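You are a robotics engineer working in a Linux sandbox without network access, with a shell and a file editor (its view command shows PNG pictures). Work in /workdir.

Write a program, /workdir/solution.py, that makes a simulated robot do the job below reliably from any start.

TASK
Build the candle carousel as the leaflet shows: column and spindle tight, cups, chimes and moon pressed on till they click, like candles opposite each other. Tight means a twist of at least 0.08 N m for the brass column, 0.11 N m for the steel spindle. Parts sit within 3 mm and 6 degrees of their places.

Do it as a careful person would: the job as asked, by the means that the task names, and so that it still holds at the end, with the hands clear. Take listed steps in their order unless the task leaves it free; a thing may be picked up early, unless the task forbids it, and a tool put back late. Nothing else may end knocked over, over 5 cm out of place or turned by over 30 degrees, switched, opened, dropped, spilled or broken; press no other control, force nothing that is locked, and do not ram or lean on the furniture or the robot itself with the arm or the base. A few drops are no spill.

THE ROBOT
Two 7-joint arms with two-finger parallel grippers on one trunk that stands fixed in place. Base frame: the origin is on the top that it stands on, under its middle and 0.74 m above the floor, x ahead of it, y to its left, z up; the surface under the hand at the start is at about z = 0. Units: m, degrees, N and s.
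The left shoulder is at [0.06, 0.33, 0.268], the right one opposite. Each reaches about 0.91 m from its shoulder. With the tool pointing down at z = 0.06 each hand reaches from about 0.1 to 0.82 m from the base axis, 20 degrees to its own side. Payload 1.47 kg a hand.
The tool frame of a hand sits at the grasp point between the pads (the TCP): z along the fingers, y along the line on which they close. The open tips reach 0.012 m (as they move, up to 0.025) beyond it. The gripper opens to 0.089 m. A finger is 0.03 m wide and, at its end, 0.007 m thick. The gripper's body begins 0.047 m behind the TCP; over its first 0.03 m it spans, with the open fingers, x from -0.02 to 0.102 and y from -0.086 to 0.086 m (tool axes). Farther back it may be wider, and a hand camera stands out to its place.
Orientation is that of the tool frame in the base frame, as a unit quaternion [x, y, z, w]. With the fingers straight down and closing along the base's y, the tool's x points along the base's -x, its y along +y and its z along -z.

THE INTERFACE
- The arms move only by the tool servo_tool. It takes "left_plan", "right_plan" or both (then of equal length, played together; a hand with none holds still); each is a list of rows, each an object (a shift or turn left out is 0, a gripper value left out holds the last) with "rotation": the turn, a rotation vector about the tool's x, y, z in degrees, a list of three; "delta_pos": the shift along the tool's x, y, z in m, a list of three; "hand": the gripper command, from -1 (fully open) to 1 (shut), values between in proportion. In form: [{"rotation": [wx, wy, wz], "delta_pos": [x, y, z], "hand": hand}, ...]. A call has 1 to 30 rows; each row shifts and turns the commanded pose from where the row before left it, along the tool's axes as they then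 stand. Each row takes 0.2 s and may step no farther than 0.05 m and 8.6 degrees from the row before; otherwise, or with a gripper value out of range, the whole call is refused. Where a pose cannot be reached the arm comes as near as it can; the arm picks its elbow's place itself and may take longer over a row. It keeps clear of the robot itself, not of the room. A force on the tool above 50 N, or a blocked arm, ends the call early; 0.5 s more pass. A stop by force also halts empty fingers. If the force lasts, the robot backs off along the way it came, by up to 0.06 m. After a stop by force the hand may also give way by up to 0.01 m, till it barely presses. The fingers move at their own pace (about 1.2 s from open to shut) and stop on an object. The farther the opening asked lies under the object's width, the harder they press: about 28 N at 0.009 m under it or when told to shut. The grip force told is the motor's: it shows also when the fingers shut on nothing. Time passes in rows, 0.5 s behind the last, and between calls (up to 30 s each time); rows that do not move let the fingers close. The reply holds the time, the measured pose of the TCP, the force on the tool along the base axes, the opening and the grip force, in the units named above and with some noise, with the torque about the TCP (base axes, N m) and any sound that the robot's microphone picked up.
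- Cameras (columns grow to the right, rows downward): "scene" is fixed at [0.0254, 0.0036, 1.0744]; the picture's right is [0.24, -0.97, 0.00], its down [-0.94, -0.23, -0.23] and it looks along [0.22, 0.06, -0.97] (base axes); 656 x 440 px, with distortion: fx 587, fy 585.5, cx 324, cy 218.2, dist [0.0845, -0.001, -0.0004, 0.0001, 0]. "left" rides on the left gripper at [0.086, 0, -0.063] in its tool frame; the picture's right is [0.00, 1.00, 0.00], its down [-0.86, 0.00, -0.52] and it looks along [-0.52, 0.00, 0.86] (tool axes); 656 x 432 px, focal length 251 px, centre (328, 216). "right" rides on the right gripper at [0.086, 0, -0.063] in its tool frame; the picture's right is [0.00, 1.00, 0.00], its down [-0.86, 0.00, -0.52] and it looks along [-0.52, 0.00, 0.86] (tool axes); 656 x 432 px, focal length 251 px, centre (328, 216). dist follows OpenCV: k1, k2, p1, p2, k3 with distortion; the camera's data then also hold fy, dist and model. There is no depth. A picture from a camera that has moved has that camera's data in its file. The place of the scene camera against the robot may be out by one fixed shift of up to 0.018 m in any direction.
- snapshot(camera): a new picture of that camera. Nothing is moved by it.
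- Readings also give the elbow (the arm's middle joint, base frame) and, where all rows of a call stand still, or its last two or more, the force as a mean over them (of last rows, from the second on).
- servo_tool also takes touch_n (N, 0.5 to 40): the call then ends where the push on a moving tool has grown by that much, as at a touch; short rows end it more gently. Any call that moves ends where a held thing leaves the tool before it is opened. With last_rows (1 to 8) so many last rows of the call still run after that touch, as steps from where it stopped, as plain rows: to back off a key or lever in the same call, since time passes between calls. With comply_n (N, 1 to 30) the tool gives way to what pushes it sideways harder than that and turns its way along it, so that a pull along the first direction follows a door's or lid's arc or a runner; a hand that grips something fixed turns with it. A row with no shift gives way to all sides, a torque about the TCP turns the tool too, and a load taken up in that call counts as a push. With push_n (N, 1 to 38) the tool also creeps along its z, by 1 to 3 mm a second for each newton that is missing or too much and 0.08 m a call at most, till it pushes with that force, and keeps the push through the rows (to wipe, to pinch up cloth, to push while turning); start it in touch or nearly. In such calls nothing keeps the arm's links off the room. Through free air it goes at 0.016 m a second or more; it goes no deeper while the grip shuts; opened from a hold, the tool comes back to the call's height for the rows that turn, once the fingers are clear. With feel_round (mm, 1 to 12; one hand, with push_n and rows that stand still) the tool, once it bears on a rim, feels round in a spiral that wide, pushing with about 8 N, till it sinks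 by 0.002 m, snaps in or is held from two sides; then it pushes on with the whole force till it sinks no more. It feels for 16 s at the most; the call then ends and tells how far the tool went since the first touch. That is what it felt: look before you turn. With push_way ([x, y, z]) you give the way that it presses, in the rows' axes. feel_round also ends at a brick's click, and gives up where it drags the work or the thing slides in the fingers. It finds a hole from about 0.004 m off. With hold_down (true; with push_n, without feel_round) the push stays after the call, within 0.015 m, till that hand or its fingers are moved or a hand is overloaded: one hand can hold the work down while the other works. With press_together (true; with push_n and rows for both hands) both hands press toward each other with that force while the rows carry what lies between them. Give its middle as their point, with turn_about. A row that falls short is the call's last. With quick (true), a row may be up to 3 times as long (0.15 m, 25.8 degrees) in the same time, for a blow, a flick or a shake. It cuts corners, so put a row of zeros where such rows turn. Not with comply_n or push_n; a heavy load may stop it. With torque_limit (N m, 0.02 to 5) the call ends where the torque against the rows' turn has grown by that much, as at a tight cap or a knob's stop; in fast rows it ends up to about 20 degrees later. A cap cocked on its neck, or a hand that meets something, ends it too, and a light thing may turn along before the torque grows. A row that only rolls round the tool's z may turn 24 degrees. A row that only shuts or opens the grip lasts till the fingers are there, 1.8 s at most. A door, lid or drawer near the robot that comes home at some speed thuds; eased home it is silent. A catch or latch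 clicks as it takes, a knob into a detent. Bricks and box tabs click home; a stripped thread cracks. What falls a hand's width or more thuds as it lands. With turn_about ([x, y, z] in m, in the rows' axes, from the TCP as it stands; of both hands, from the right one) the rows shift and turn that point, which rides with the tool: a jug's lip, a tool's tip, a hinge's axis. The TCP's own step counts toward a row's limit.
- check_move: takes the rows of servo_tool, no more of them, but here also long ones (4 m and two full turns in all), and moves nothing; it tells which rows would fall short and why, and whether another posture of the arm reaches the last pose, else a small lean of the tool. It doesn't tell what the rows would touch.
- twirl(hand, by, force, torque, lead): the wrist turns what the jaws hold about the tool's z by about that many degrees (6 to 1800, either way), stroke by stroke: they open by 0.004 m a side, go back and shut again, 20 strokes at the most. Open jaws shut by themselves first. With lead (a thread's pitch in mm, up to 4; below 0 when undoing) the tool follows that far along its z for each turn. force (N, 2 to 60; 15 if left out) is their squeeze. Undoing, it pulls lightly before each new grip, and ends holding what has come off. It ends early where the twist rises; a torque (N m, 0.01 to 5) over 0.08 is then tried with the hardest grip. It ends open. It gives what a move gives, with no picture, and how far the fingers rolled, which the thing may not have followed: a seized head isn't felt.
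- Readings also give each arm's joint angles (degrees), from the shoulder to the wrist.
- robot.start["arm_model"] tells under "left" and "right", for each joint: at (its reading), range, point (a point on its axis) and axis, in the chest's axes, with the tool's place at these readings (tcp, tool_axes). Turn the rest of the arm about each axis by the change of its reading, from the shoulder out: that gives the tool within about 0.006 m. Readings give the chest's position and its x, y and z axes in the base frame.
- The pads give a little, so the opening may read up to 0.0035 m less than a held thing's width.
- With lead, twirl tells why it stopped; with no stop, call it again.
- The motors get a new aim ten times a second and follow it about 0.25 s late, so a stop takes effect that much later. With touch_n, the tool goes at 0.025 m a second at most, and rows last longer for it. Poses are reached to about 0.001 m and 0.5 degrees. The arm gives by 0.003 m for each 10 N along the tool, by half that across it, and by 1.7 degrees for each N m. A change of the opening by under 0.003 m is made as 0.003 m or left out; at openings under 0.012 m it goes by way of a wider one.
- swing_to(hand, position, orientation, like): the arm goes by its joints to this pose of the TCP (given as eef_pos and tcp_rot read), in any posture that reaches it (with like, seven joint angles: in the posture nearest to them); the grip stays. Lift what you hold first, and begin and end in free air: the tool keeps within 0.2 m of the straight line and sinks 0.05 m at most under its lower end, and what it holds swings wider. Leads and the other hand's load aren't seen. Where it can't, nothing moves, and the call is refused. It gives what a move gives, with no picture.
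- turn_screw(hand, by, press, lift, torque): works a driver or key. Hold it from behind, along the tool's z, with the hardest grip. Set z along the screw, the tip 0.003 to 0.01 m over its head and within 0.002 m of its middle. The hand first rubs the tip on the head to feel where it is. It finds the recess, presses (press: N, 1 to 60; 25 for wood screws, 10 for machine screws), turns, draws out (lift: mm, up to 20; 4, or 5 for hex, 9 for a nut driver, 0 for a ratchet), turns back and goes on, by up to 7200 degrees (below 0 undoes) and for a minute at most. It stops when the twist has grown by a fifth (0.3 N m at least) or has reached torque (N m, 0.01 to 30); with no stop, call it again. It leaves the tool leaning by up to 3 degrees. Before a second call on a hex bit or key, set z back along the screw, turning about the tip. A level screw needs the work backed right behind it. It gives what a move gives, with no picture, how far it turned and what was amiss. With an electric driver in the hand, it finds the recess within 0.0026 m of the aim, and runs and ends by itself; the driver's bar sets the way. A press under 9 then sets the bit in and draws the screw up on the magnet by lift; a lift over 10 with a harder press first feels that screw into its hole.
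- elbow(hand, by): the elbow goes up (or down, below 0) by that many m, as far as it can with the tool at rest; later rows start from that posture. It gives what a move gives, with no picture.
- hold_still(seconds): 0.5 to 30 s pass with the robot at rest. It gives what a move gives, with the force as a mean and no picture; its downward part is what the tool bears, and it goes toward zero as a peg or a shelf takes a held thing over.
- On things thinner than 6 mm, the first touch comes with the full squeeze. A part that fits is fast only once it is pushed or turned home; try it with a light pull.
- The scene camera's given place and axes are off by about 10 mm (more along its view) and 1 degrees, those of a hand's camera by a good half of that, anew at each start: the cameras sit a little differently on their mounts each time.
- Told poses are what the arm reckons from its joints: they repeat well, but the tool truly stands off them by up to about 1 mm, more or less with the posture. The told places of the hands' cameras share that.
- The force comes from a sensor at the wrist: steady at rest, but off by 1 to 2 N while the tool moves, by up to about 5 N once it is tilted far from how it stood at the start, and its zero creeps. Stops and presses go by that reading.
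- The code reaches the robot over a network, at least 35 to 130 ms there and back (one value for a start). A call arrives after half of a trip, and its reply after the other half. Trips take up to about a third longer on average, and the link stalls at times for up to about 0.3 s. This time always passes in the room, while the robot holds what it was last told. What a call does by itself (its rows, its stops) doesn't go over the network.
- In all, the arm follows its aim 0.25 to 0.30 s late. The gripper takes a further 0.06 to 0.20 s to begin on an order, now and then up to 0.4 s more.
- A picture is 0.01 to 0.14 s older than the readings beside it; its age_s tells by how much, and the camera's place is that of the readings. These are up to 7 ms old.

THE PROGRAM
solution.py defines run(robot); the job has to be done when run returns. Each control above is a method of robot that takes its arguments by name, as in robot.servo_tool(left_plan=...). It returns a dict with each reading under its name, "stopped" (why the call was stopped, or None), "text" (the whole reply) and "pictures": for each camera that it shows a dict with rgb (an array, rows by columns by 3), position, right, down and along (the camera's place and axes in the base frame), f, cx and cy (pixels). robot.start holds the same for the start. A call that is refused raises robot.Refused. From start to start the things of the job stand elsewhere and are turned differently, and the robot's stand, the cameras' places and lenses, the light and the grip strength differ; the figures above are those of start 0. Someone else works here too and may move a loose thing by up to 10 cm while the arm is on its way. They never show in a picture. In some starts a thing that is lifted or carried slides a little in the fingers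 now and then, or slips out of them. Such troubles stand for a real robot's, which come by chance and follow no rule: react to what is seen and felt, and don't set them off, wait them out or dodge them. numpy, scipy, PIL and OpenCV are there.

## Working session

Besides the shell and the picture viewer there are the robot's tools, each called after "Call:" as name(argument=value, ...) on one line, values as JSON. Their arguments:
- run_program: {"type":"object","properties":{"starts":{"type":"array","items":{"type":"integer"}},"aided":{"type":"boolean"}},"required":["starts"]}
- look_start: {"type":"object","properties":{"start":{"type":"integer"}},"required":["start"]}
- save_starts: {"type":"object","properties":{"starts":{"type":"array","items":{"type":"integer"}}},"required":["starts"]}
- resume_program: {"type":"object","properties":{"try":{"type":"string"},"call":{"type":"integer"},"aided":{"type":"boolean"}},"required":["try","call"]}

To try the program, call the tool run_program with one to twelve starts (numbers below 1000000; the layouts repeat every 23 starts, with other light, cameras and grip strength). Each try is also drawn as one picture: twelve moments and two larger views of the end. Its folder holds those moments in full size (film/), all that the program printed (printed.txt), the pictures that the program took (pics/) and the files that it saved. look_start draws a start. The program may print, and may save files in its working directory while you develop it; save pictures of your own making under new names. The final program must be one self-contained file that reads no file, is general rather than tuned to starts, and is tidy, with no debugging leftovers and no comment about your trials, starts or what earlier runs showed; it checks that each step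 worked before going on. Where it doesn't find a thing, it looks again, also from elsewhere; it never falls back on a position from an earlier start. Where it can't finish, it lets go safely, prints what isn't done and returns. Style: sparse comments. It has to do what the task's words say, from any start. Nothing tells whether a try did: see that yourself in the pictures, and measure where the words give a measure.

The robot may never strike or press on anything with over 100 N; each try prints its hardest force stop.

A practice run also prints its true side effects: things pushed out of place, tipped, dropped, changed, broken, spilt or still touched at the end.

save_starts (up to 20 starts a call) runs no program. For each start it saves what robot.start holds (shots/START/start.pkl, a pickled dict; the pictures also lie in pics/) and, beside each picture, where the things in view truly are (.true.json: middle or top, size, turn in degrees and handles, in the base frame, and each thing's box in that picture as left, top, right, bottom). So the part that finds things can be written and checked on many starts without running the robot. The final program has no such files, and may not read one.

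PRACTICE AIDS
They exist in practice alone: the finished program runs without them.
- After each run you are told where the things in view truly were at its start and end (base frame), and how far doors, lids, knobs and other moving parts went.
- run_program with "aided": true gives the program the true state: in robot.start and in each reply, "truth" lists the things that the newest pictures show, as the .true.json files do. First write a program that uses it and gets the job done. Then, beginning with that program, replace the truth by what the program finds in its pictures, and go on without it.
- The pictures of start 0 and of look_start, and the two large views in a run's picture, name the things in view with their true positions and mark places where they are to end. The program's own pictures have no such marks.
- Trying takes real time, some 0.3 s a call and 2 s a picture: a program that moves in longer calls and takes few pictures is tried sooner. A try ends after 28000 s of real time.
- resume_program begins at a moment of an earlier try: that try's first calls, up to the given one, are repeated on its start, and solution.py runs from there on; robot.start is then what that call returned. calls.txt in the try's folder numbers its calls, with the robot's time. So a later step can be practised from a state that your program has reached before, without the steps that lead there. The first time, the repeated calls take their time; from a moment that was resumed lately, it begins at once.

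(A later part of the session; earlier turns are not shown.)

Call:
run_program(starts=[74,97,59,66,89,70,56,57,58,60,61,62], aided=true)

```text
start 74: the program ran to its end; ended at 1590 s after 1052 calls; force stops 0; side effects: none; picture: runs/035_start74/film.png
truly, at the start (base frame, m): carousel base middle [0.351, -0.058, 0.013], turned -169.0 degrees; purple spell candle middle [0.255, 0.266, 0.054], turned -90.0 degrees; white spell candle middle [0.325, 0.266, 0.054], turned -90.0 degrees; purple spell candle middle [0.395, 0.266, 0.054], turned -90.0 degrees; white spell candle middle [0.465, 0.266, 0.054], turned -90.0 degrees; bell bar middle [0.196, -0.278, 0.009], turned 86.0 degrees; rotor hub middle [0.411, -0.341, 0.035], turned 169.0 degrees; rotor vane middle [0.094, -0.447, 0.01], turned -65.0 degrees; rotor vane middle [0.302, -0.423, 0.02], turned -90.0 degrees; rotor vane middle [0.36, -0.423, 0.02], turned -90.0 degrees; rotor vane middle [0.418, -0.423, 0.02], turned -90.0 degrees; rotor vane middle [0.437, -0.241, 0.014], turned -159.0 degrees; candle cup middle [0.255, 0.191, 0.032], turned -90.0 degrees; candle cup middle [0.325, 0.191, 0.032], turned -90.0 degrees; candle cup middle [0.395, 0.191, 0.032], turned -90.0 degrees; candle cup middle [0.465, 0.191, 0.032], turned -90.0 degrees
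truly, at the end (base frame, m): carousel base middle [0.35, -0.058, 0.013], turned -169.0 degrees; purple spell candle middle [0.302, -0.025, 0.077], turned 160.0 degrees; white spell candle middle [0.318, -0.106, 0.077], turned -170.0 degrees; purple spell candle middle [0.399, -0.09, 0.077], turned 155.0 degrees; white spell candle middle [0.383, -0.01, 0.077], turned -9.0 degrees; bell bar middle [0.351, -0.057, 0.099], turned -79.0 degrees; rotor hub middle [0.35, -0.058, 0.175], turned -159.0 degrees; rotor vane middle [0.332, -0.008, 0.177], turned 111.0 degrees; rotor vane middle [0.337, -0.109, 0.177], turned -105.0 degrees; rotor vane middle [0.392, -0.024, 0.178], turned 39.0 degrees; rotor vane middle [0.297, -0.06, 0.177], turned -177.0 degrees; rotor vane middle [0.395, -0.087, 0.178], turned -33.0 degrees; candle cup middle [0.302, -0.025, 0.028], turned -178.0 degrees; candle cup middle [0.318, -0.106, 0.028], turned -133.0 degrees; candle cup middle [0.383, -0.009, 0.028], turned -2.0 degrees; candle cup middle [0.399, -0.09, 0.028], turned -19.0 degrees
Trouble: the bar isn't in the hand as it was.
The carousel is built.
end: unfitted 0 calls 1047 t 1590 wall 2522 cpu 87

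start 97: the program ran to its end; ended at 1919 s after 1210 calls; force stops 0; side effects: none; picture: runs/035_start97/film.png
truly, at the start (base frame, m): carousel base middle [0.351, -0.058, 0.013], turned -169.0 degrees; purple spell candle middle [0.255, 0.266, 0.054], turned -90.0 degrees; white spell candle middle [0.325, 0.266, 0.054], turned -90.0 degrees; purple spell candle middle [0.395, 0.266, 0.054], turned -90.0 degrees; white spell candle middle [0.465, 0.266, 0.054], turned -90.0 degrees; bell bar middle [0.196, -0.278, 0.009], turned 86.0 degrees; rotor hub middle [0.411, -0.341, 0.035], turned 169.0 degrees; rotor vane middle [0.302, -0.423, 0.02], turned -90.0 degrees; rotor vane middle [0.36, -0.423, 0.02], turned -90.0 degrees; rotor vane middle [0.418, -0.423, 0.02], turned -90.0 degrees; rotor vane middle [0.437, -0.241, 0.014], turned -159.0 degrees; candle cup middle [0.255, 0.191, 0.032], turned -90.0 degrees; candle cup middle [0.325, 0.191, 0.032], turned -90.0 degrees; candle cup middle [0.395, 0.191, 0.032], turned -90.0 degrees; candle cup middle [0.465, 0.191, 0.032], turned -90.0 degrees; brass column middle [0.43, 0.111, 0.058], turned -90.0 degrees
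truly, at the end (base frame, m): carousel base middle [0.351, -0.058, 0.013], turned -169.0 degrees; purple spell candle middle [0.302, -0.026, 0.077], turned -179.0 degrees; white spell candle middle [0.318, -0.106, 0.077], turned -172.0 degrees; purple spell candle middle [0.399, -0.089, 0.077], turned -34.0 degrees; white spell candle middle [0.383, -0.01, 0.077], turned -103.0 degrees; bell bar middle [0.351, -0.057, 0.099], turned -79.0 degrees; rotor hub middle [0.351, -0.058, 0.175], turned -178.0 degrees; rotor vane middle [0.401, -0.041, 0.176], turned 20.0 degrees; rotor vane middle [0.321, -0.102, 0.178], turned -125.0 degrees; rotor vane middle [0.3, -0.043, 0.18], turned 163.0 degrees; rotor vane middle [0.35, -0.005, 0.179], turned 92.0 degrees; rotor vane middle [0.383, -0.1, 0.175], turned -53.0 degrees; candle cup middle [0.319, -0.106, 0.028], turned -149.0 degrees; candle cup middle [0.399, -0.09, 0.028], turned -163.0 degrees; candle cup middle [0.302, -0.026, 0.028], turned 161.0 degrees; candle cup middle [0.383, -0.01, 0.028], turned 4.0 degrees
Trouble: the fingers closed to 0 mm, not on the bar.
Trouble: the spindle slipped out of the fingers.
Trouble: the left hand was stopped: stopped (left hand): the arm was blocked (forearm on something outside); the commanded pose is now the measured one.
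Trouble: the left hand was stopped: stopped (left hand): the arm was blocked (forearm on something outside); the commanded pose is now the measured one.
Trouble: the cup slipped out of the fingers.
The carousel is built.
end: unfitted 0 calls 1206 t 1919 wall 3017 cpu 137

start 59: the program ran to its end; ended at 1683 s after 1100 calls; force stops 0; side effects: none; picture: runs/035_start59/film.png
truly, at the start (base frame, m): carousel base middle [0.351, -0.123, 0.013], turned 6.0 degrees; purple spell candle middle [0.255, 0.216, 0.054], turned -90.0 degrees; white spell candle middle [0.325, 0.216, 0.054], turned -90.0 degrees; purple spell candle middle [0.395, 0.216, 0.054], turned -90.0 degrees; white spell candle middle [0.465, 0.216, 0.054], turned -90.0 degrees; bell bar middle [0.179, -0.369, 0.009], turned 81.0 degrees; rotor hub middle [0.493, -0.474, 0.035], turned 93.0 degrees; rotor vane middle [0.244, -0.473, 0.02], turned -90.0 degrees; rotor vane middle [0.149, -0.496, 0.01], turned -49.0 degrees; rotor vane middle [0.36, -0.473, 0.02], turned -90.0 degrees; rotor vane middle [0.418, -0.473, 0.02], turned -90.0 degrees; rotor vane middle [0.503, -0.405, 0.014], turned 173.0 degrees; candle cup middle [0.255, 0.141, 0.032], turned -90.0 degrees; candle cup middle [0.325, 0.141, 0.032], turned -90.0 degrees; candle cup middle [0.395, 0.141, 0.032], turned -90.0 degrees; candle cup middle [0.465, 0.141, 0.032], turned -90.0 degrees
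truly, at the end (base frame, m): carousel base middle [0.351, -0.123, 0.013], turned 6.0 degrees; purple spell candle middle [0.306, -0.087, 0.077], turned 173.0 degrees; white spell candle middle [0.388, -0.077, 0.077], turned -151.0 degrees; purple spell candle middle [0.397, -0.159, 0.077], turned -42.0 degrees; white spell candle middle [0.315, -0.169, 0.077], turned 168.0 degrees; bell bar middle [0.352, -0.123, 0.099], turned -82.0 degrees; rotor hub middle [0.351, -0.123, 0.175], turned 121.0 degrees; rotor vane middle [0.331, -0.171, 0.18], turned -113.0 degrees; rotor vane middle [0.34, -0.07, 0.176], turned 103.0 degrees; rotor vane middle [0.397, -0.095, 0.175], turned 31.0 degrees; rotor vane middle [0.298, -0.117, 0.178], turned 175.0 degrees; rotor vane middle [0.392, -0.157, 0.178], turned -41.0 degrees; candle cup middle [0.315, -0.168, 0.028], turned -176.0 degrees; candle cup middle [0.387, -0.078, 0.028], turned 170.0 degrees; candle cup middle [0.306, -0.087, 0.028], turned 162.0 degrees; candle cup middle [0.397, -0.159, 0.028], turned 4.0 degrees
Trouble: the bar isn't where it was.
The carousel is built.
end: unfitted 0 calls 1084 t 1683 wall 2734 cpu 106

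start 66: the program ran to its end; ended at 1668 s after 1110 calls; force stops 0; side effects: none; picture: runs/035_start66/film.png
truly, at the start (base frame, m): carousel base middle [0.339, -0.151, 0.013], turned 79.0 degrees; purple spell candle middle [0.254, 0.213, 0.054], turned -91.0 degrees; white spell candle middle [0.324, 0.211, 0.054], turned -91.0 degrees; purple spell candle middle [0.394, 0.21, 0.054], turned -91.0 degrees; white spell candle middle [0.464, 0.208, 0.054], turned -91.0 degrees; bell bar middle [0.179, -0.341, 0.01], turned -114.0 degrees; rotor hub middle [0.4, -0.382, 0.035], turned 86.0 degrees; rotor vane middle [0.287, -0.504, 0.018], turned 59.0 degrees; rotor vane middle [0.358, -0.507, 0.018], turned 64.0 degrees; rotor vane middle [0.418, -0.473, 0.02], turned -90.0 degrees; rotor vane middle [0.476, -0.473, 0.02], turned -90.0 degrees; candle cup middle [0.252, 0.138, 0.032], turned -91.0 degrees; candle cup middle [0.322, 0.136, 0.032], turned -91.0 degrees; candle cup middle [0.392, 0.135, 0.032], turned -91.0 degrees; candle cup middle [0.462, 0.133, 0.032], turned -91.0 degrees; brass column middle [0.425, 0.054, 0.058], turned -91.0 degrees
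truly, at the end (base frame, m): carousel base middle [0.339, -0.151, 0.013], turned 79.0 degrees; purple spell candle middle [0.291, -0.183, 0.077], turned -176.0 degrees; white spell candle middle [0.372, -0.199, 0.077], turned 180.0 degrees; purple spell candle middle [0.387, -0.118, 0.077], turned 157.0 degrees; white spell candle middle [0.307, -0.103, 0.077], turned -158.0 degrees; bell bar middle [0.339, -0.151, 0.099], turned 165.0 degrees; rotor hub middle [0.339, -0.151, 0.175], turned 117.0 degrees; rotor vane middle [0.315, -0.199, 0.177], turned -117.0 degrees; rotor vane middle [0.386, -0.126, 0.178], turned 27.0 degrees; rotor vane middle [0.286, -0.143, 0.177], turned 171.0 degrees; rotor vane middle [0.33, -0.098, 0.178], turned 99.0 degrees; rotor vane middle [0.377, -0.188, 0.177], turned -45.0 degrees; candle cup middle [0.291, -0.183, 0.028], turned 22.0 degrees; candle cup middle [0.372, -0.199, 0.028], turned -166.0 degrees; candle cup middle [0.306, -0.103, 0.028], turned 7.0 degrees; candle cup middle [0.387, -0.118, 0.028], turned 108.0 degrees
Trouble: the bar isn't where it was.
The carousel is built.
end: unfitted 0 calls 1100 t 1668 wall 2745 cpu 137

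start 89: the program ran to its end; ended at 1613 s after 1061 calls; force stops 0; side effects: none; picture: runs/035_start89/film.png
truly, at the start (base frame, m): carousel base middle [0.339, -0.151, 0.013], turned 79.0 degrees; purple spell candle middle [0.254, 0.213, 0.054], turned -91.0 degrees; white spell candle middle [0.324, 0.211, 0.054], turned -91.0 degrees; purple spell candle middle [0.394, 0.21, 0.054], turned -91.0 degrees; white spell candle middle [0.464, 0.208, 0.054], turned -91.0 degrees; bell bar middle [0.179, -0.341, 0.01], turned -114.0 degrees; rotor hub middle [0.4, -0.382, 0.035], turned 86.0 degrees; rotor vane middle [0.083, -0.432, 0.01], turned -83.0 degrees; rotor vane middle [0.287, -0.504, 0.018], turned 59.0 degrees; rotor vane middle [0.358, -0.507, 0.018], turned 64.0 degrees; rotor vane middle [0.418, -0.473, 0.02], turned -90.0 degrees; rotor vane middle [0.476, -0.473, 0.02], turned -90.0 degrees; candle cup middle [0.252, 0.138, 0.032], turned -91.0 degrees; candle cup middle [0.322, 0.136, 0.032], turned -91.0 degrees; candle cup middle [0.392, 0.135, 0.032], turned -91.0 degrees; candle cup middle [0.462, 0.133, 0.032], turned -91.0 degrees
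truly, at the end (base frame, m): carousel base middle [0.339, -0.151, 0.013], turned 79.0 degrees; purple spell candle middle [0.306, -0.102, 0.077], turned 162.0 degrees; white spell candle middle [0.291, -0.183, 0.077], turned 170.0 degrees; purple spell candle middle [0.372, -0.199, 0.077], turned -131.0 degrees; white spell candle middle [0.387, -0.118, 0.077], turned 10.0 degrees; bell bar middle [0.339, -0.151, 0.099], turned -100.0 degrees; rotor hub middle [0.339, -0.151, 0.175], turned 96.0 degrees; rotor vane middle [0.361, -0.2, 0.177], turned -66.0 degrees; rotor vane middle [0.35, -0.099, 0.178], turned 78.0 degrees; rotor vane middle [0.3, -0.187, 0.177], turned -138.0 degrees; rotor vane middle [0.293, -0.124, 0.178], turned 150.0 degrees; rotor vane middle [0.392, -0.146, 0.177], turned 6.0 degrees; candle cup middle [0.372, -0.199, 0.028], turned -18.0 degrees; candle cup middle [0.306, -0.103, 0.028], turned 174.0 degrees; candle cup middle [0.291, -0.183, 0.028], turned 168.0 degrees; candle cup middle [0.387, -0.118, 0.028], turned -34.0 degrees
Trouble: the bar has to be laid down anew.
The carousel is built.
end: unfitted 0 calls 1053 t 1613 wall 2637 cpu 91

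start 70: the program ran to its end; ended at 1665 s after 1084 calls; force stops 0; side effects: none; picture: runs/035_start70/film.png
truly, at the start (base frame, m): carousel base middle [0.294, 0.037, 0.013], turned 124.0 degrees; purple spell candle middle [0.249, 0.358, 0.054], turned -88.0 degrees; white spell candle middle [0.319, 0.36, 0.054], turned -88.0 degrees; purple spell candle middle [0.389, 0.363, 0.054], turned -88.0 degrees; white spell candle middle [0.459, 0.365, 0.054], turned -88.0 degrees; bell bar middle [0.16, -0.207, 0.01], turned -54.0 degrees; rotor hub middle [0.425, -0.169, 0.035], turned -96.0 degrees; rotor vane middle [0.196, -0.359, 0.014], turned -49.0 degrees; rotor vane middle [0.302, -0.323, 0.02], turned -90.0 degrees; rotor vane middle [0.36, -0.323, 0.02], turned -90.0 degrees; rotor vane middle [0.465, -0.387, 0.01], turned 167.0 degrees; rotor vane middle [0.477, -0.229, 0.018], turned 180.0 degrees; candle cup middle [0.251, 0.283, 0.032], turned -88.0 degrees; candle cup middle [0.321, 0.285, 0.032], turned -88.0 degrees; candle cup middle [0.391, 0.288, 0.032], turned -88.0 degrees; candle cup middle [0.461, 0.29, 0.032], turned -88.0 degrees
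truly, at the end (base frame, m): carousel base middle [0.294, 0.037, 0.013], turned 123.0 degrees; purple spell candle middle [0.351, 0.026, 0.077], turned -59.0 degrees; white spell candle middle [0.283, -0.02, 0.077], turned -158.0 degrees; purple spell candle middle [0.237, 0.048, 0.077], turned -2.0 degrees; white spell candle middle [0.306, 0.094, 0.077], turned 170.0 degrees; bell bar middle [0.294, 0.037, 0.099], turned -56.0 degrees; rotor hub middle [0.294, 0.037, 0.175], turned -92.0 degrees; rotor vane middle [0.336, 0.004, 0.176], turned -38.0 degrees; rotor vane middle [0.276, -0.013, 0.176], turned -110.0 degrees; rotor vane middle [0.339, 0.066, 0.177], turned 34.0 degrees; rotor vane middle [0.279, 0.088, 0.179], turned 106.0 degrees; rotor vane middle [0.241, 0.039, 0.179], turned 178.0 degrees; candle cup middle [0.282, -0.02, 0.028], turned -113.0 degrees; candle cup middle [0.306, 0.094, 0.028], turned 16.0 degrees; candle cup middle [0.237, 0.049, 0.028], turned 175.0 degrees; candle cup middle [0.351, 0.026, 0.028], turned 59.0 degrees
Trouble: the vane has to be laid down anew.
The carousel is built.
end: unfitted 0 calls 1061 t 1665 wall 2777 cpu 114

start 56: the program ran to its end; ended at 1526 s after 1038 calls; force stops 0; side effects: none; picture: runs/035_start56/film.png
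truly, at the start (base frame, m): carousel base middle [0.303, -0.074, 0.013], turned 148.0 degrees; purple spell candle middle [0.25, 0.271, 0.054], turned -90.0 degrees; white spell candle middle [0.32, 0.271, 0.054], turned -90.0 degrees; purple spell candle middle [0.39, 0.271, 0.054], turned -90.0 degrees; white spell candle middle [0.46, 0.271, 0.054], turned -90.0 degrees; bell bar middle [0.219, -0.285, 0.028], turned 135.0 degrees; rotor hub middle [0.465, -0.244, 0.035], turned -72.0 degrees; rotor vane middle [0.299, -0.484, 0.013], turned -2.0 degrees; rotor vane middle [0.36, -0.423, 0.02], turned -90.0 degrees; rotor vane middle [0.418, -0.423, 0.02], turned -90.0 degrees; rotor vane middle [0.508, -0.391, 0.014], turned 98.0 degrees; candle cup middle [0.25, 0.196, 0.032], turned -90.0 degrees; candle cup middle [0.32, 0.196, 0.032], turned -90.0 degrees; candle cup middle [0.39, 0.196, 0.032], turned -90.0 degrees; candle cup middle [0.46, 0.196, 0.032], turned -90.0 degrees; brass column middle [0.426, 0.116, 0.058], turned -90.0 degrees
truly, at the end (base frame, m): carousel base middle [0.303, -0.074, 0.013], turned 148.0 degrees; purple spell candle middle [0.246, -0.087, 0.077], turned 161.0 degrees; white spell candle middle [0.316, -0.13, 0.077], turned -89.0 degrees; purple spell candle middle [0.36, -0.061, 0.077], turned -1.0 degrees; white spell candle middle [0.291, -0.017, 0.077], turned -161.0 degrees; bell bar middle [0.303, -0.073, 0.099], turned 149.0 degrees; rotor hub middle [0.303, -0.074, 0.175], turned -72.0 degrees; rotor vane middle [0.272, -0.03, 0.178], turned 126.0 degrees; rotor vane middle [0.303, -0.127, 0.177], turned -90.0 degrees; rotor vane middle [0.354, -0.09, 0.177], turned -18.0 degrees; rotor vane middle [0.252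, -0.09, 0.177], turned -162.0 degrees; rotor vane middle [0.335, -0.031, 0.178], turned 54.0 degrees; candle cup middle [0.247, -0.087, 0.028], turned -111.0 degrees; candle cup middle [0.316, -0.13, 0.028], turned -158.0 degrees; candle cup middle [0.29, -0.017, 0.028], turned -13.0 degrees; candle cup middle [0.36, -0.061, 0.028], turned 23.0 degrees
The carousel is built.
end: unfitted 0 calls 1030 t 1526 wall 2530 cpu 108

start 57: the program ran to its end; ended at 1531 s after 1045 calls; force stops 0; side effects: none; picture: runs/035_start57/film.png
truly, at the start (base frame, m): carousel base middle [0.334, 0.048, 0.013], turned -5.0 degrees; purple spell candle middle [0.255, 0.366, 0.054], turned -90.0 degrees; white spell candle middle [0.325, 0.366, 0.054], turned -90.0 degrees; purple spell candle middle [0.395, 0.366, 0.054], turned -90.0 degrees; white spell candle middle [0.465, 0.366, 0.054], turned -90.0 degrees; bell bar middle [0.176, -0.206, 0.01], turned -111.0 degrees; rotor hub middle [0.455, -0.164, 0.035], turned -38.0 degrees; rotor vane middle [0.238, -0.365, 0.018], turned 43.0 degrees; rotor vane middle [0.302, -0.323, 0.02], turned -90.0 degrees; rotor vane middle [0.36, -0.323, 0.02], turned -90.0 degrees; rotor vane middle [0.418, -0.323, 0.02], turned -90.0 degrees; rotor vane middle [0.483, -0.283, 0.018], turned 140.0 degrees; candle cup middle [0.255, 0.291, 0.032], turned -90.0 degrees; candle cup middle [0.325, 0.291, 0.032], turned -90.0 degrees; candle cup middle [0.395, 0.291, 0.032], turned -90.0 degrees; candle cup middle [0.465, 0.291, 0.032], turned -90.0 degrees
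truly, at the end (base frame, m): carousel base middle [0.333, 0.048, 0.013], turned -5.0 degrees; purple spell candle middle [0.289, 0.011, 0.077], turned -175.0 degrees; white spell candle middle [0.371, 0.003, 0.077], turned -159.0 degrees; purple spell candle middle [0.378, 0.085, 0.077], turned -151.0 degrees; white spell candle middle [0.296, 0.093, 0.077], turned -137.0 degrees; bell bar middle [0.333, 0.048, 0.099], turned 174.0 degrees; rotor hub middle [0.334, 0.048, 0.175], turned -30.0 degrees; rotor vane middle [0.369, 0.008, 0.175], turned -48.0 degrees; rotor vane middle [0.382, 0.069, 0.176], turned 24.0 degrees; rotor vane middle [0.307, 0.001, 0.178], turned -120.0 degrees; rotor vane middle [0.328, 0.101, 0.179], turned 96.0 degrees; rotor vane middle [0.282, 0.058, 0.18], turned 168.0 degrees; candle cup middle [0.378, 0.085, 0.028], turned -59.0 degrees; candle cup middle [0.289, 0.011, 0.028], turned -97.0 degrees; candle cup middle [0.37, 0.003, 0.028], turned -166.0 degrees; candle cup middle [0.296, 0.092, 0.028], turned 154.0 degrees
The carousel is built.
end: unfitted 0 calls 1039 t 1531 wall 2597 cpu 121

start 58: the program ran to its end; ended at 1709 s after 1090 calls; force stops 0; side effects: none; picture: runs/035_start58/film.png
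truly, at the start (base frame, m): carousel base middle [0.322, -0.081, 0.013], turned 179.0 degrees; purple spell candle middle [0.251, 0.256, 0.054], turned -90.0 degrees; white spell candle middle [0.321, 0.256, 0.054], turned -90.0 degrees; purple spell candle middle [0.391, 0.256, 0.054], turned -90.0 degrees; white spell candle middle [0.461, 0.256, 0.054], turned -90.0 degrees; bell bar middle [0.162, -0.281, 0.01], turned -78.0 degrees; rotor hub middle [0.389, -0.243, 0.035], turned -140.0 degrees; rotor vane middle [0.17, -0.47, 0.01], turned 56.0 degrees; rotor vane middle [0.302, -0.423, 0.02], turned -90.0 degrees; rotor vane middle [0.36, -0.423, 0.02], turned -90.0 degrees; rotor vane middle [0.418, -0.423, 0.02], turned -90.0 degrees; rotor vane middle [0.494, -0.344, 0.014], turned 139.0 degrees; candle cup middle [0.251, 0.181, 0.032], turned -90.0 degrees; candle cup middle [0.321, 0.181, 0.032], turned -90.0 degrees; candle cup middle [0.391, 0.181, 0.032], turned -90.0 degrees; candle cup middle [0.461, 0.181, 0.032], turned -90.0 degrees
truly, at the end (base frame, m): carousel base middle [0.322, -0.081, 0.013], turned 179.0 degrees; purple spell candle middle [0.363, -0.122, 0.077], turned -144.0 degrees; white spell candle middle [0.364, -0.041, 0.077], turned -12.0 degrees; purple spell candle middle [0.282, -0.039, 0.077], turned -19.0 degrees; white spell candle middle [0.281, -0.121, 0.077], turned -157.0 degrees; bell bar middle [0.322, -0.081, 0.099], turned 91.0 degrees; rotor hub middle [0.322, -0.081, 0.175], turned -138.0 degrees; rotor vane middle [0.349, -0.034, 0.176], turned 60.0 degrees; rotor vane middle [0.287, -0.041, 0.179], turned 132.0 degrees; rotor vane middle [0.374, -0.092, 0.176], turned -12.0 degrees; rotor vane middle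 [0.274, -0.103, 0.179], turned -156.0 degrees; rotor vane middle [0.328, -0.134, 0.177], turned -84.0 degrees; candle cup middle [0.282, -0.039, 0.028], turned 31.0 degrees; candle cup middle [0.362, -0.123, 0.028], turned -157.0 degrees; candle cup middle [0.364, -0.041, 0.028], turned 0.0 degrees; candle cup middle [0.28, -0.121, 0.028], turned -146.0 degrees
Trouble: the chime isn't where it was.
The carousel is built.
end: unfitted 0 calls 1088 t 1709 wall 2747 cpu 131

start 60: the program ran to its end; ended at 1609 s after 1074 calls; force stops 0; side effects: none; picture: runs/035_start60/film.png
truly, at the start (base frame, m): carousel base middle [0.368, -0.093, 0.013], turned -36.0 degrees; purple spell candle middle [0.247, 0.276, 0.054], turned -88.0 degrees; white spell candle middle [0.317, 0.278, 0.054], turned -88.0 degrees; purple spell candle middle [0.387, 0.28, 0.054], turned -88.0 degrees; white spell candle middle [0.457, 0.282, 0.054], turned -88.0 degrees; bell bar middle [0.197, -0.236, 0.01], turned 76.0 degrees; rotor hub middle [0.471, -0.323, 0.035], turned 71.0 degrees; rotor vane middle [0.128, -0.477, 0.01], turned -141.0 degrees; rotor vane middle [0.302, -0.423, 0.02], turned -90.0 degrees; rotor vane middle [0.36, -0.423, 0.02], turned -90.0 degrees; rotor vane middle [0.418, -0.423, 0.02], turned -90.0 degrees; rotor vane middle [0.476, -0.423, 0.02], turned -90.0 degrees; candle cup middle [0.25, 0.201, 0.032], turned -88.0 degrees; candle cup middle [0.32, 0.203, 0.032], turned -88.0 degrees; candle cup middle [0.389, 0.205, 0.032], turned -88.0 degrees; candle cup middle [0.459, 0.207, 0.032], turned -88.0 degrees
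truly, at the end (base frame, m): carousel base middle [0.368, -0.092, 0.013], turned -36.0 degrees; purple spell candle middle [0.377, -0.15, 0.077], turned -165.0 degrees; white spell candle middle [0.426, -0.084, 0.077], turned -94.0 degrees; purple spell candle middle [0.36, -0.035, 0.077], turned -79.0 degrees; white spell candle middle [0.311, -0.102, 0.077], turned -142.0 degrees; bell bar middle [0.369, -0.092, 0.099], turned 54.0 degrees; rotor hub middle [0.368, -0.093, 0.175], turned 96.0 degrees; rotor vane middle [0.38, -0.041, 0.177], turned 78.0 degrees; rotor vane middle [0.329, -0.128, 0.178], turned -138.0 degrees; rotor vane middle [0.422, -0.088, 0.177], turned 6.0 degrees; rotor vane middle [0.322, -0.066, 0.178], turned 150.0 degrees; rotor vane middle [0.39, -0.141, 0.177], turned -66.0 degrees; candle cup middle [0.426, -0.084, 0.028], turned -36.0 degrees; candle cup middle [0.311, -0.101, 0.028], turned 155.0 degrees; candle cup middle [0.359, -0.035, 0.028], turned -150.0 degrees; candle cup middle [0.377, -0.15, 0.028], turned 25.0 degrees
Trouble: the moon has to be laid down anew.
The carousel is built.
end: unfitted 0 calls 1070 t 1609 wall 2642 cpu 95

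start 61: the program ran to its end; ended at 1816 s after 1122 calls; force stops 0; side effects: none; picture: runs/035_start61/film.png
truly, at the start (base frame, m): carousel base middle [0.31, 0.022, 0.013], turned -155.0 degrees; purple spell candle middle [0.255, 0.366, 0.054], turned -90.0 degrees; white spell candle middle [0.325, 0.366, 0.054], turned -90.0 degrees; purple spell candle middle [0.395, 0.366, 0.054], turned -90.0 degrees; white spell candle middle [0.465, 0.366, 0.054], turned -90.0 degrees; bell bar middle [0.159, -0.161, 0.01], turned -61.0 degrees; rotor hub middle [0.401, -0.233, 0.035], turned -103.0 degrees; rotor vane middle [0.197, -0.347, 0.01], turned 80.0 degrees; rotor vane middle [0.3, -0.34, 0.02], turned -90.0 degrees; rotor vane middle [0.358, -0.34, 0.02], turned -90.0 degrees; rotor vane middle [0.416, -0.34, 0.02], turned -90.0 degrees; rotor vane middle [0.481, -0.31, 0.018], turned 172.0 degrees; candle cup middle [0.255, 0.291, 0.032], turned -90.0 degrees; candle cup middle [0.325, 0.291, 0.032], turned -90.0 degrees; candle cup middle [0.395, 0.291, 0.032], turned -90.0 degrees; candle cup middle [0.465, 0.291, 0.032], turned -90.0 degrees
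truly, at the end (base frame, m): carousel base middle [0.31, 0.022, 0.013], turned -155.0 degrees; purple spell candle middle [0.255, 0.041, 0.077], turned 150.0 degrees; white spell candle middle [0.29, -0.032, 0.077], turned -156.0 degrees; purple spell candle middle [0.364, 0.003, 0.077], turned -32.0 degrees; white spell candle middle [0.33, 0.077, 0.077], turned -151.0 degrees; bell bar middle [0.31, 0.023, 0.099], turned -63.0 degrees; rotor hub middle [0.31, 0.023, 0.175], turned -94.0 degrees; rotor vane middle [0.297, 0.075, 0.177], turned 104.0 degrees; rotor vane middle [0.29, -0.027, 0.179], turned -112.0 degrees; rotor vane middle [0.351, -0.011, 0.177], turned -40.0 degrees; rotor vane middle [0.355, 0.051, 0.176], turned 32.0 degrees; rotor vane middle [0.257, 0.026, 0.179], turned 176.0 degrees; candle cup middle [0.29, -0.032, 0.028], turned -118.0 degrees; candle cup middle [0.329, 0.077, 0.028], turned 10.0 degrees; candle cup middle [0.255, 0.042, 0.028], turned 171.0 degrees; candle cup middle [0.364, 0.003, 0.028], turned -5.0 degrees
Trouble: the vane slipped out of the fingers.
Trouble: the moon slipped out of the fingers.
Trouble: the moon has to be laid down anew.
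The carousel is built.
end: unfitted 0 calls 1112 t 1816 wall 2773 cpu 118

start 62: the program ran to its end; ended at 1533 s after 1004 calls; force stops 0; side effects: none; picture: runs/035_start62/film.png
truly, at the start (base frame, m): carousel base middle [0.353, 0.087, 0.013], turned -102.0 degrees; white spell candle middle [0.267, 0.433, 0.054], turned -90.0 degrees; purple spell candle middle [0.337, 0.434, 0.054], turned -90.0 degrees; white spell candle middle [0.407, 0.434, 0.054], turned -90.0 degrees; bell bar middle [0.178, -0.112, 0.028], turned -159.0 degrees; rotor hub middle [0.333, -0.073, 0.024], turned -71.0 degrees; rotor vane middle [0.028, -0.177, 0.01], turned 86.0 degrees; rotor vane middle [0.186, -0.311, 0.019], turned 139.0 degrees; rotor vane middle [0.31, -0.273, 0.02], turned -90.0 degrees; rotor vane middle [0.368, -0.273, 0.02], turned -90.0 degrees; rotor vane middle [0.426, -0.273, 0.02], turned -90.0 degrees; candle cup middle [0.268, 0.358, 0.032], turned -90.0 degrees; candle cup middle [0.338, 0.359, 0.032], turned -90.0 degrees; candle cup middle [0.408, 0.359, 0.032], turned -90.0 degrees; brass column middle [0.373, 0.279, 0.058], turned -90.0 degrees; steel spindle middle [0.263, 0.278, 0.044], turned -90.0 degrees
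truly, at the end (base frame, m): carousel base middle [0.353, 0.087, 0.013], turned -102.0 degrees; purple spell candle middle [0.304, 0.055, 0.077], turned 133.0 degrees; white spell candle middle [0.321, 0.135, 0.077], turned -126.0 degrees; purple spell candle middle [0.401, 0.119, 0.077], turned -5.0 degrees; white spell candle middle [0.385, 0.038, 0.077], turned -133.0 degrees; bell bar middle [0.353, 0.087, 0.099], turned 169.0 degrees; rotor hub middle [0.353, 0.087, 0.175], turned -69.0 degrees; rotor vane middle [0.356, 0.034, 0.177], turned -87.0 degrees; rotor vane middle [0.32, 0.129, 0.178], turned 129.0 degrees; rotor vane middle [0.303, 0.068, 0.178], turned -159.0 degrees; rotor vane middle [0.404, 0.073, 0.177], turned -15.0 degrees; rotor vane middle [0.382, 0.132, 0.177], turned 57.0 degrees; candle cup middle [0.384, 0.038, 0.028], turned 135.0 degrees; candle cup middle [0.321, 0.136, 0.028], turned -159.0 degrees; candle cup middle [0.304, 0.055, 0.028], turned -168.0 degrees; candle cup middle [0.401, 0.119, 0.028], turned -169.0 degrees
The carousel is built.
end: unfitted 0 calls 985 t 1533 wall 2522 cpu 100
```

```bash
cd /workdir && mkdir -p dev/keep/src_035 && cp dev/src/*.py dev/keep/src_035/ && for d in runs/035*; do cp $d/log.txt dev/keep/logs/$(basename $d).txt; done; sync; grep -n 'spindle slipped' runs/035_start97/log.txt | head -1; awk '/spindle slipped/{f=1} f{print; n++} n>95{exit}' runs/035_start97/log.txt | cut -c1-250; grep 'wall' runs/035_start97/log.txt | head -3
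```

```text
347:#239 t419 < pick TROUBLE the spindle slipped out of the fingers
#239 t419 < pick TROUBLE the spindle slipped out of the fingers
#239 t419 < fetch TROUBLE the spindle slipped out of the fingers
#239 t419 PRINT Trouble: the spindle slipped out of the fingers.
#239 t419 > recover
#240 t425   . swing l [300.  319.7 300.1] F [-0.1 -1.1  0.6] Mz -0.03 o 0.0 q [ -5 -49   5 144   4  85 148] off 1
#240 t425 > search
#241 t431   . swing l [326.1 111.5 214.1] F [ 0.  -0.5  0.5] Mz -0.02 o 0.0 q [  28  -24   10  142    5   62 -139] off 1
#242 t431   . snap left
#243 t435   . swing l [314.8  -1.3 175.5] F [ 0.1 -0.3  0.3] Mz 0.02 o 0.0 q [ 62  21   1 100 -18  94 -24] off 0
#244 t435   . snap left
#245 t437   . swing l [374.6 107.1 205.2] F [ 0.1 -0.4  0. ] Mz -0.03 o 0.0 q [ 36   0  -6 120   9  79  23] off 4
#246 t437   . snap left
#247 t438   . swing l [349.9 219.7 175.7] F [-0.4 -0.6  0. ] Mz -0.01 o 0.0 q [ -5 -18   0 149  40  70  49] off 0
#248 t438   . snap left
#248 t438 > identify
#248 t438 < identify 4 views, missing [] cpu 10.8
#248 t438 > inspect spindle
#249 t452   . swing l [299.9 319.9 300. ] F [-0.1 -0.2  0.3] Mz -0.01 o 0.0 q [ -5 -48   5 144   4  85 148] off 1
#250 t458   . swing r [ 278.9 -241.5  150.4] F [ 0.1 -0.4  0. ] Mz 0.00 o 14.1 q [  43  -48  -22  166  -18   61 -145] off 0
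#251 t459   . servo r [ 278.2 -241.7   92.5] F [-0.3 -0.1 -0.1] Mz 0.00 o 14.1 q [  42  -39  -25  172  -22   46 -145]
#252 t459   . snap right
#253 t461   . servo r [ 278.5 -242.1  149.7] F [-0.1 -0.4  0. ] Mz 0.00 o 14.1 q [  43  -48  -22  167  -19   61 -145]
#254 t464   . swing r [ 237.9 -216.9  153.9] F [ 0.2 -0.4 -0.4] Mz -0.02 o 14.1 q [ 43 -21  15 153 -20  80 -31] off 1
#255 t465   . servo r [ 237.  -217.2   96.1] F [-0.1 -0.6 -0.5] Mz 0.01 o 14.1 q [ 42 -12  16 156 -22  69 -25]
#256 t465   . snap right
#256 t465 < inspect 2 views m0.51 GONE [218.0 -242.4 5.7] y87.1 t91.3 cpu 2.0
#256 t465 < search ['spindle'] cpu 13.3
#256 t465 > fetch spindle
#256 t465 > search spindle
#257 t468   . servo r [ 237.2 -217.4   96.3] F [-0.  -0.3 -0.2] Mz -0.01 o 89.0 q [ 42 -12  16 156 -22  69 -25]
#258 t469   . servo r [ 237.3 -217.1  154.7] F [-0.1 -0.3 -0.3] Mz 0.00 o 89.0 q [ 43 -21  15 153 -19  80 -31]
#259 t473   . swing r [317.4 -26.9 187.1] F [ 0.3 -0.5 -0.1] Mz 0.00 o 89.0 q [ 46 -11   3 136   1  55 128] off 3
#260 t473   . snap right
#261 t476   . swing r [287.2 -42.4 186.9] F [ 0.1 -0.4  0. ] Mz 0.00 o 89.0 q [ 62 -17 -10 142  -4  56  44] off 3
#262 t476   . snap right
#263 t477   . swing r [ 317.6 -235.8  186.5] F [ 0.  -0.4 -0.2] Mz 0.00 o 89.0 q [ 41 -40 -20 157 -14  62  52] off 1
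#264 t477   . snap right
#265 t479   . swing r [ 302.5 -256.3  186.6] F [ 0.  -0.1  0.1] Mz 0.00 o 89.0 q [ 10 -44   6 160   5  64 112] off 2
#266 t479   . snap right
#267 t481   . swing r [ 452.1 -257.   186.7] F [-0.2 -0.3  0. ] Mz 0.00 o 89.0 q [  9 -11   1 135   0  55 110] off 1
#268 t481   . snap right
#269 t484   . swing r [ 412.8 -244.9  187.7] F [ 0.  -0.5  0.2] Mz 0.00 o 89.0 q [-38 -27  48 141  23  60 154] off 1
#270 t484   . snap right
#271 t488   . swing r [ 236.1 -212.7  187.4] F [ 0.2 -0.1 -0.1] Mz 0.00 o 89.0 q [ 46 -57 -11 165 -10  71 -28] off 1
#272 t488   . snap right
#273 t490   . swing r [ 103.6 -171.4  186.8] F [-0.1 -0.3  0.1] Mz 0.01 o 89.0 q [ 64 -73   9 170   9  82   4] off 1
#274 t490   . snap right
#275 t493   . swing r [ 150.8 -440.5  233.4] F [ 0.1 -0.2  0. ] Mz 0.00 o 89.0 q [-37 -77  -8 164  -8  93  10] off 0
#276 t493   . snap right
#276 t493 > identify
#276 t493 < identify 9 views, missing [] cpu 15.8
#276 t493 > inspect spindle
#277 t512   . swing r [ 300.7 -319.9  300.7] F [-0.2 -0.6  0. ] Mz 0.00 o 89.0 q [ -5 -48   5 144   4  85 148] off 1
#278 t515   . swing l [350.1 219.1 175.2] F [-0.4 -0.3  0.2] Mz 0.01 o 0.0 q [ -3 -18  -1 149  40  70  49] off 2
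#279 t520   . swing l [358.1  95.1 149.7] F [0.3 0.  0.1] Mz -0.02 o 0.0 q [  65  -12  -27  142   -7   49 -157] off 2
#280 t520   . servo l [358.   95.3 117.5] F [-0.6 -0.6  0.6] Mz -0.01 o 0.0 q [  65   -8  -27  145   -5   43 -158]
#281 t520   . snap left
#282 t522   . servo l [358.5  95.8 149.5] F [-0.3 -0.7  0.3] Mz -0.01 o 0.0 q [  65  -12  -26  143   -7   49 -157]
#283 t526   . swing l [349.6 219.2 175.7] F [ 0.  -0.7  0.1] Mz -0.05 o 0.0 q [ -3 -18  -1 149  40  70  50] off 2
#284 t529   . swing l [300.5 319.8 300.5] F [ 0.4 -0.3  0.3] Mz -0.02 o 0.0 q [ -5 -48   5 144   4  85 148] off 0
#285 t534   . swing l [310.2  90.9 153.7] F [ 0.2 -0.4  0.3] Mz 0.02 o 0.0 q [ 53  -1  11 134 -33  74 -39] off 11 like [ 64  -1   0 134 -33  75 -38]
#286 t534   . servo l [309.8  90.4 124.6] F [-0.2 -0.4  0.5] Mz -0.01 o 0.0 q [ 53   3  11 136 -35  71 -35]
#287 t534   . snap left
#287 t534 < inspect 2 views m0.52 -> [328.6 112.3 26.7] y-13.0 t90.5 m0.66 moved [0.5 -9.0 19.1 | -101.3 34.0 -85.1]  cpu 1.5
#287 t534 < search [] cpu 18.0
#287 t534 > inspect spindle
#288 t536   . servo l [309.8  90.9 153.6] F [0.1 0.  0.2] Mz 0.00 o 0.0 q [ 53  -1  11 134 -33  74 -38]
#289 t541   . swing l [299.6 319.1 299.5] F [ 0.1 -0.1  0.1] Mz -0.01 o 0.0 q [ -6 -48   6 144   4  85 148] off 1
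#290 t546   . swing l [327.3 169.  149.3] F [-0.3 -0.6 -0.2] Mz -0.01 o 0.0 q [ 18 -26  14 155   8  51 -78] off 1
#291 t547   . servo l [327.  169.  112.9] F [ 0.2 -0.9  0.3] Mz -0.02 o 0.0 q [ 18 -21  14 158   7  43 -77]
#292 t547   . snap left
#293 t548   . servo l [327.5 169.2 148.9] F [ 0.1 -0.3  0.4] Mz -0.02 o 0.0 q [ 18 -26  13 155   7  50 -78]
#294 t550   . swing l [341.3 120.5 153.8] F [ 0.  -0.5  0.3] Mz -0.02 o 0.0 q [ 34  16   0 111   4  93   5] off 2
#295 t551   . servo l [341.7 120.4 117.3] F [ 0.2 -0.3  0.4] Mz 0.00 o 0.0 q [ 33  19   0 113   4  88   5]
#296 t551   . snap left
#296 t551 < inspect 2 views m0.66 -> [328.4 112.3 26.4] y-12.8 t90.6 m0.60 moved [-0.3 0.2 0.1 | 0.0 -0.2 -0.0]  
#297 t553   . servo l [340.7 120.6 153.8] F [-0.3 -0.4  0.2] Mz -0.03 o 0.0 q [ 33  15   0 112   4  93   5]
#298 t558   . swing l [156.5 322.9 493.9] F [ 0.4 -0.5  0.3] Mz -0.03 o 0.0 q [  10  -52   -7  108 -175  -95  -27] off 207 like [-27 -75  -8 123  18 112 127]
#299 t561   . swing l [226.4  34.2 507.8] F [-0.2 -0.6 -0.1] Mz 0.00 o 0.0 q [  -4  -51   11  135 -105  -65    8] off 0
#300 t564   . swing l [404.9  95.3 456.7] F [ 0.  -0.4  0.2] Mz 0.00 o 0.0 q [  25  -45   -1  143 -128   -4   98] off 95 like [-18 -50  29 161 -33 -35  42] !! the left forearm leant on something, up to 50 N | hardest press of base, trunk or arm so fa
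#300 t564 TIGHT left wall -20 ball 18
#300 t564 < fetch TROUBLE the left hand was stopped: stopped (left hand): the arm was blocked (forearm on something outside); the commanded pose is now the measured one
#300 t564 PRINT Trouble: the left hand was stopped: stopped (left hand): the arm was blocked (forearm on something outside); the commanded pose is now the measured one.
#300 t564 > recover
#301 t567   . swing l [493.6 310.  451.5] F [ 0.2 -0.3  0.6] Mz 0.01 o 0.0 q [ 12 -42  -1 143 -57  32 123] off 1 !! hardest press of base, trunk or arm so far: 49 N | stops so far: 1
#302 t569   . swing l [379.5 302.5 295.3] F [ 0.1 -0.2  0.5] Mz -0.03 o 0.0 q [ -6 -40   2 144  16  68 146] off 2 !! hardest press of base, trunk or arm so far: 49 N | stops so far: 1
#303 t570   . swing l [300.  319.9 300.2] F [-0.1 -0.5 -0.1] Mz -0.01 o 0.0 q [ -5 -49   5 144   4  85 148] off 1 !! hardest press of base, trunk or arm so far: 49 N | stops so far: 1
#303 t570 > search
#303 t570 < search [] 
#303 t570 > fetch spindle
#303 t570 > inspect spindle
#304 t577   . swing l [356.3 126.2 149.4] F [ 0.  -0.4  0.4] Mz -0.02 o 0.0 q [  37  -15   -3  146   -1   48 -152] off 3 !! hardest press of base, trunk or arm so far: 49 N | stops so far: 1
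#305 t578   . servo l [356.  126.3 111.5] F [-0.3 -0.3 -0.2] Mz -0.03 o 0.0 q [  37  -10   -3  149   -1   41 -152] !! hardest press of base, trunk or arm so far: 49 N | stops so far: 1
#306 t578   . snap left
#307 t579   . servo l [356.4 126.3 149.7] F [ 0.  -0.7 -0.2] Mz -0.02 o 0.0 q [  37  -15   -3  146   -1   48 -152] !! hardest press of base, trunk or arm so far: 49 N | stops so far: 1
#308 t586   . swing l [300.8 320.  300.3] F [ 0.3 -0.5  0.2] Mz -0.03 o 0.0 q [ -5 -49   5 144   4  84 148] off 0 !! hardest press of base, trunk or arm so far: 49 N | stops so far: 1
#54 t124 < survey wall 0.502 missing []
#300 t564 TIGHT left wall -20 ball 18
#314 t600 TIGHT left wall -15 ball 18
```

```bash
cd /workdir && grep TIGHT runs/035*/log.txt | cut -c1-120 | head -80; grep -c REFUSED runs/035*/log.txt | tr '\n' ' '
```

```text
runs/035_start59/log.txt:#337 t595 TIGHT left wall 4 ball 18
runs/035_start62/log.txt:#147 t284 TIGHT left other 9
runs/035_start66/log.txt:#208 t377 TIGHT left wall -7 ball 18
runs/035_start97/log.txt:#300 t564 TIGHT left wall -20 ball 18
runs/035_start97/log.txt:#314 t600 TIGHT left wall -15 ball 18
runs/035_start56/log.txt:8 runs/035_start57/log.txt:6 runs/035_start58/log.txt:2 runs/035_start59/log.txt:16 runs/035_start60/log.txt:4 runs/035_start61/log.txt:10 runs/035_start62/log.txt:19 runs/035_start66/log.txt:10 runs/035_start70/log.txt:23 runs/035_start74/log.txt:5 runs/035_start89/log.txt:8 runs/035_start97/log.txt:4 
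```

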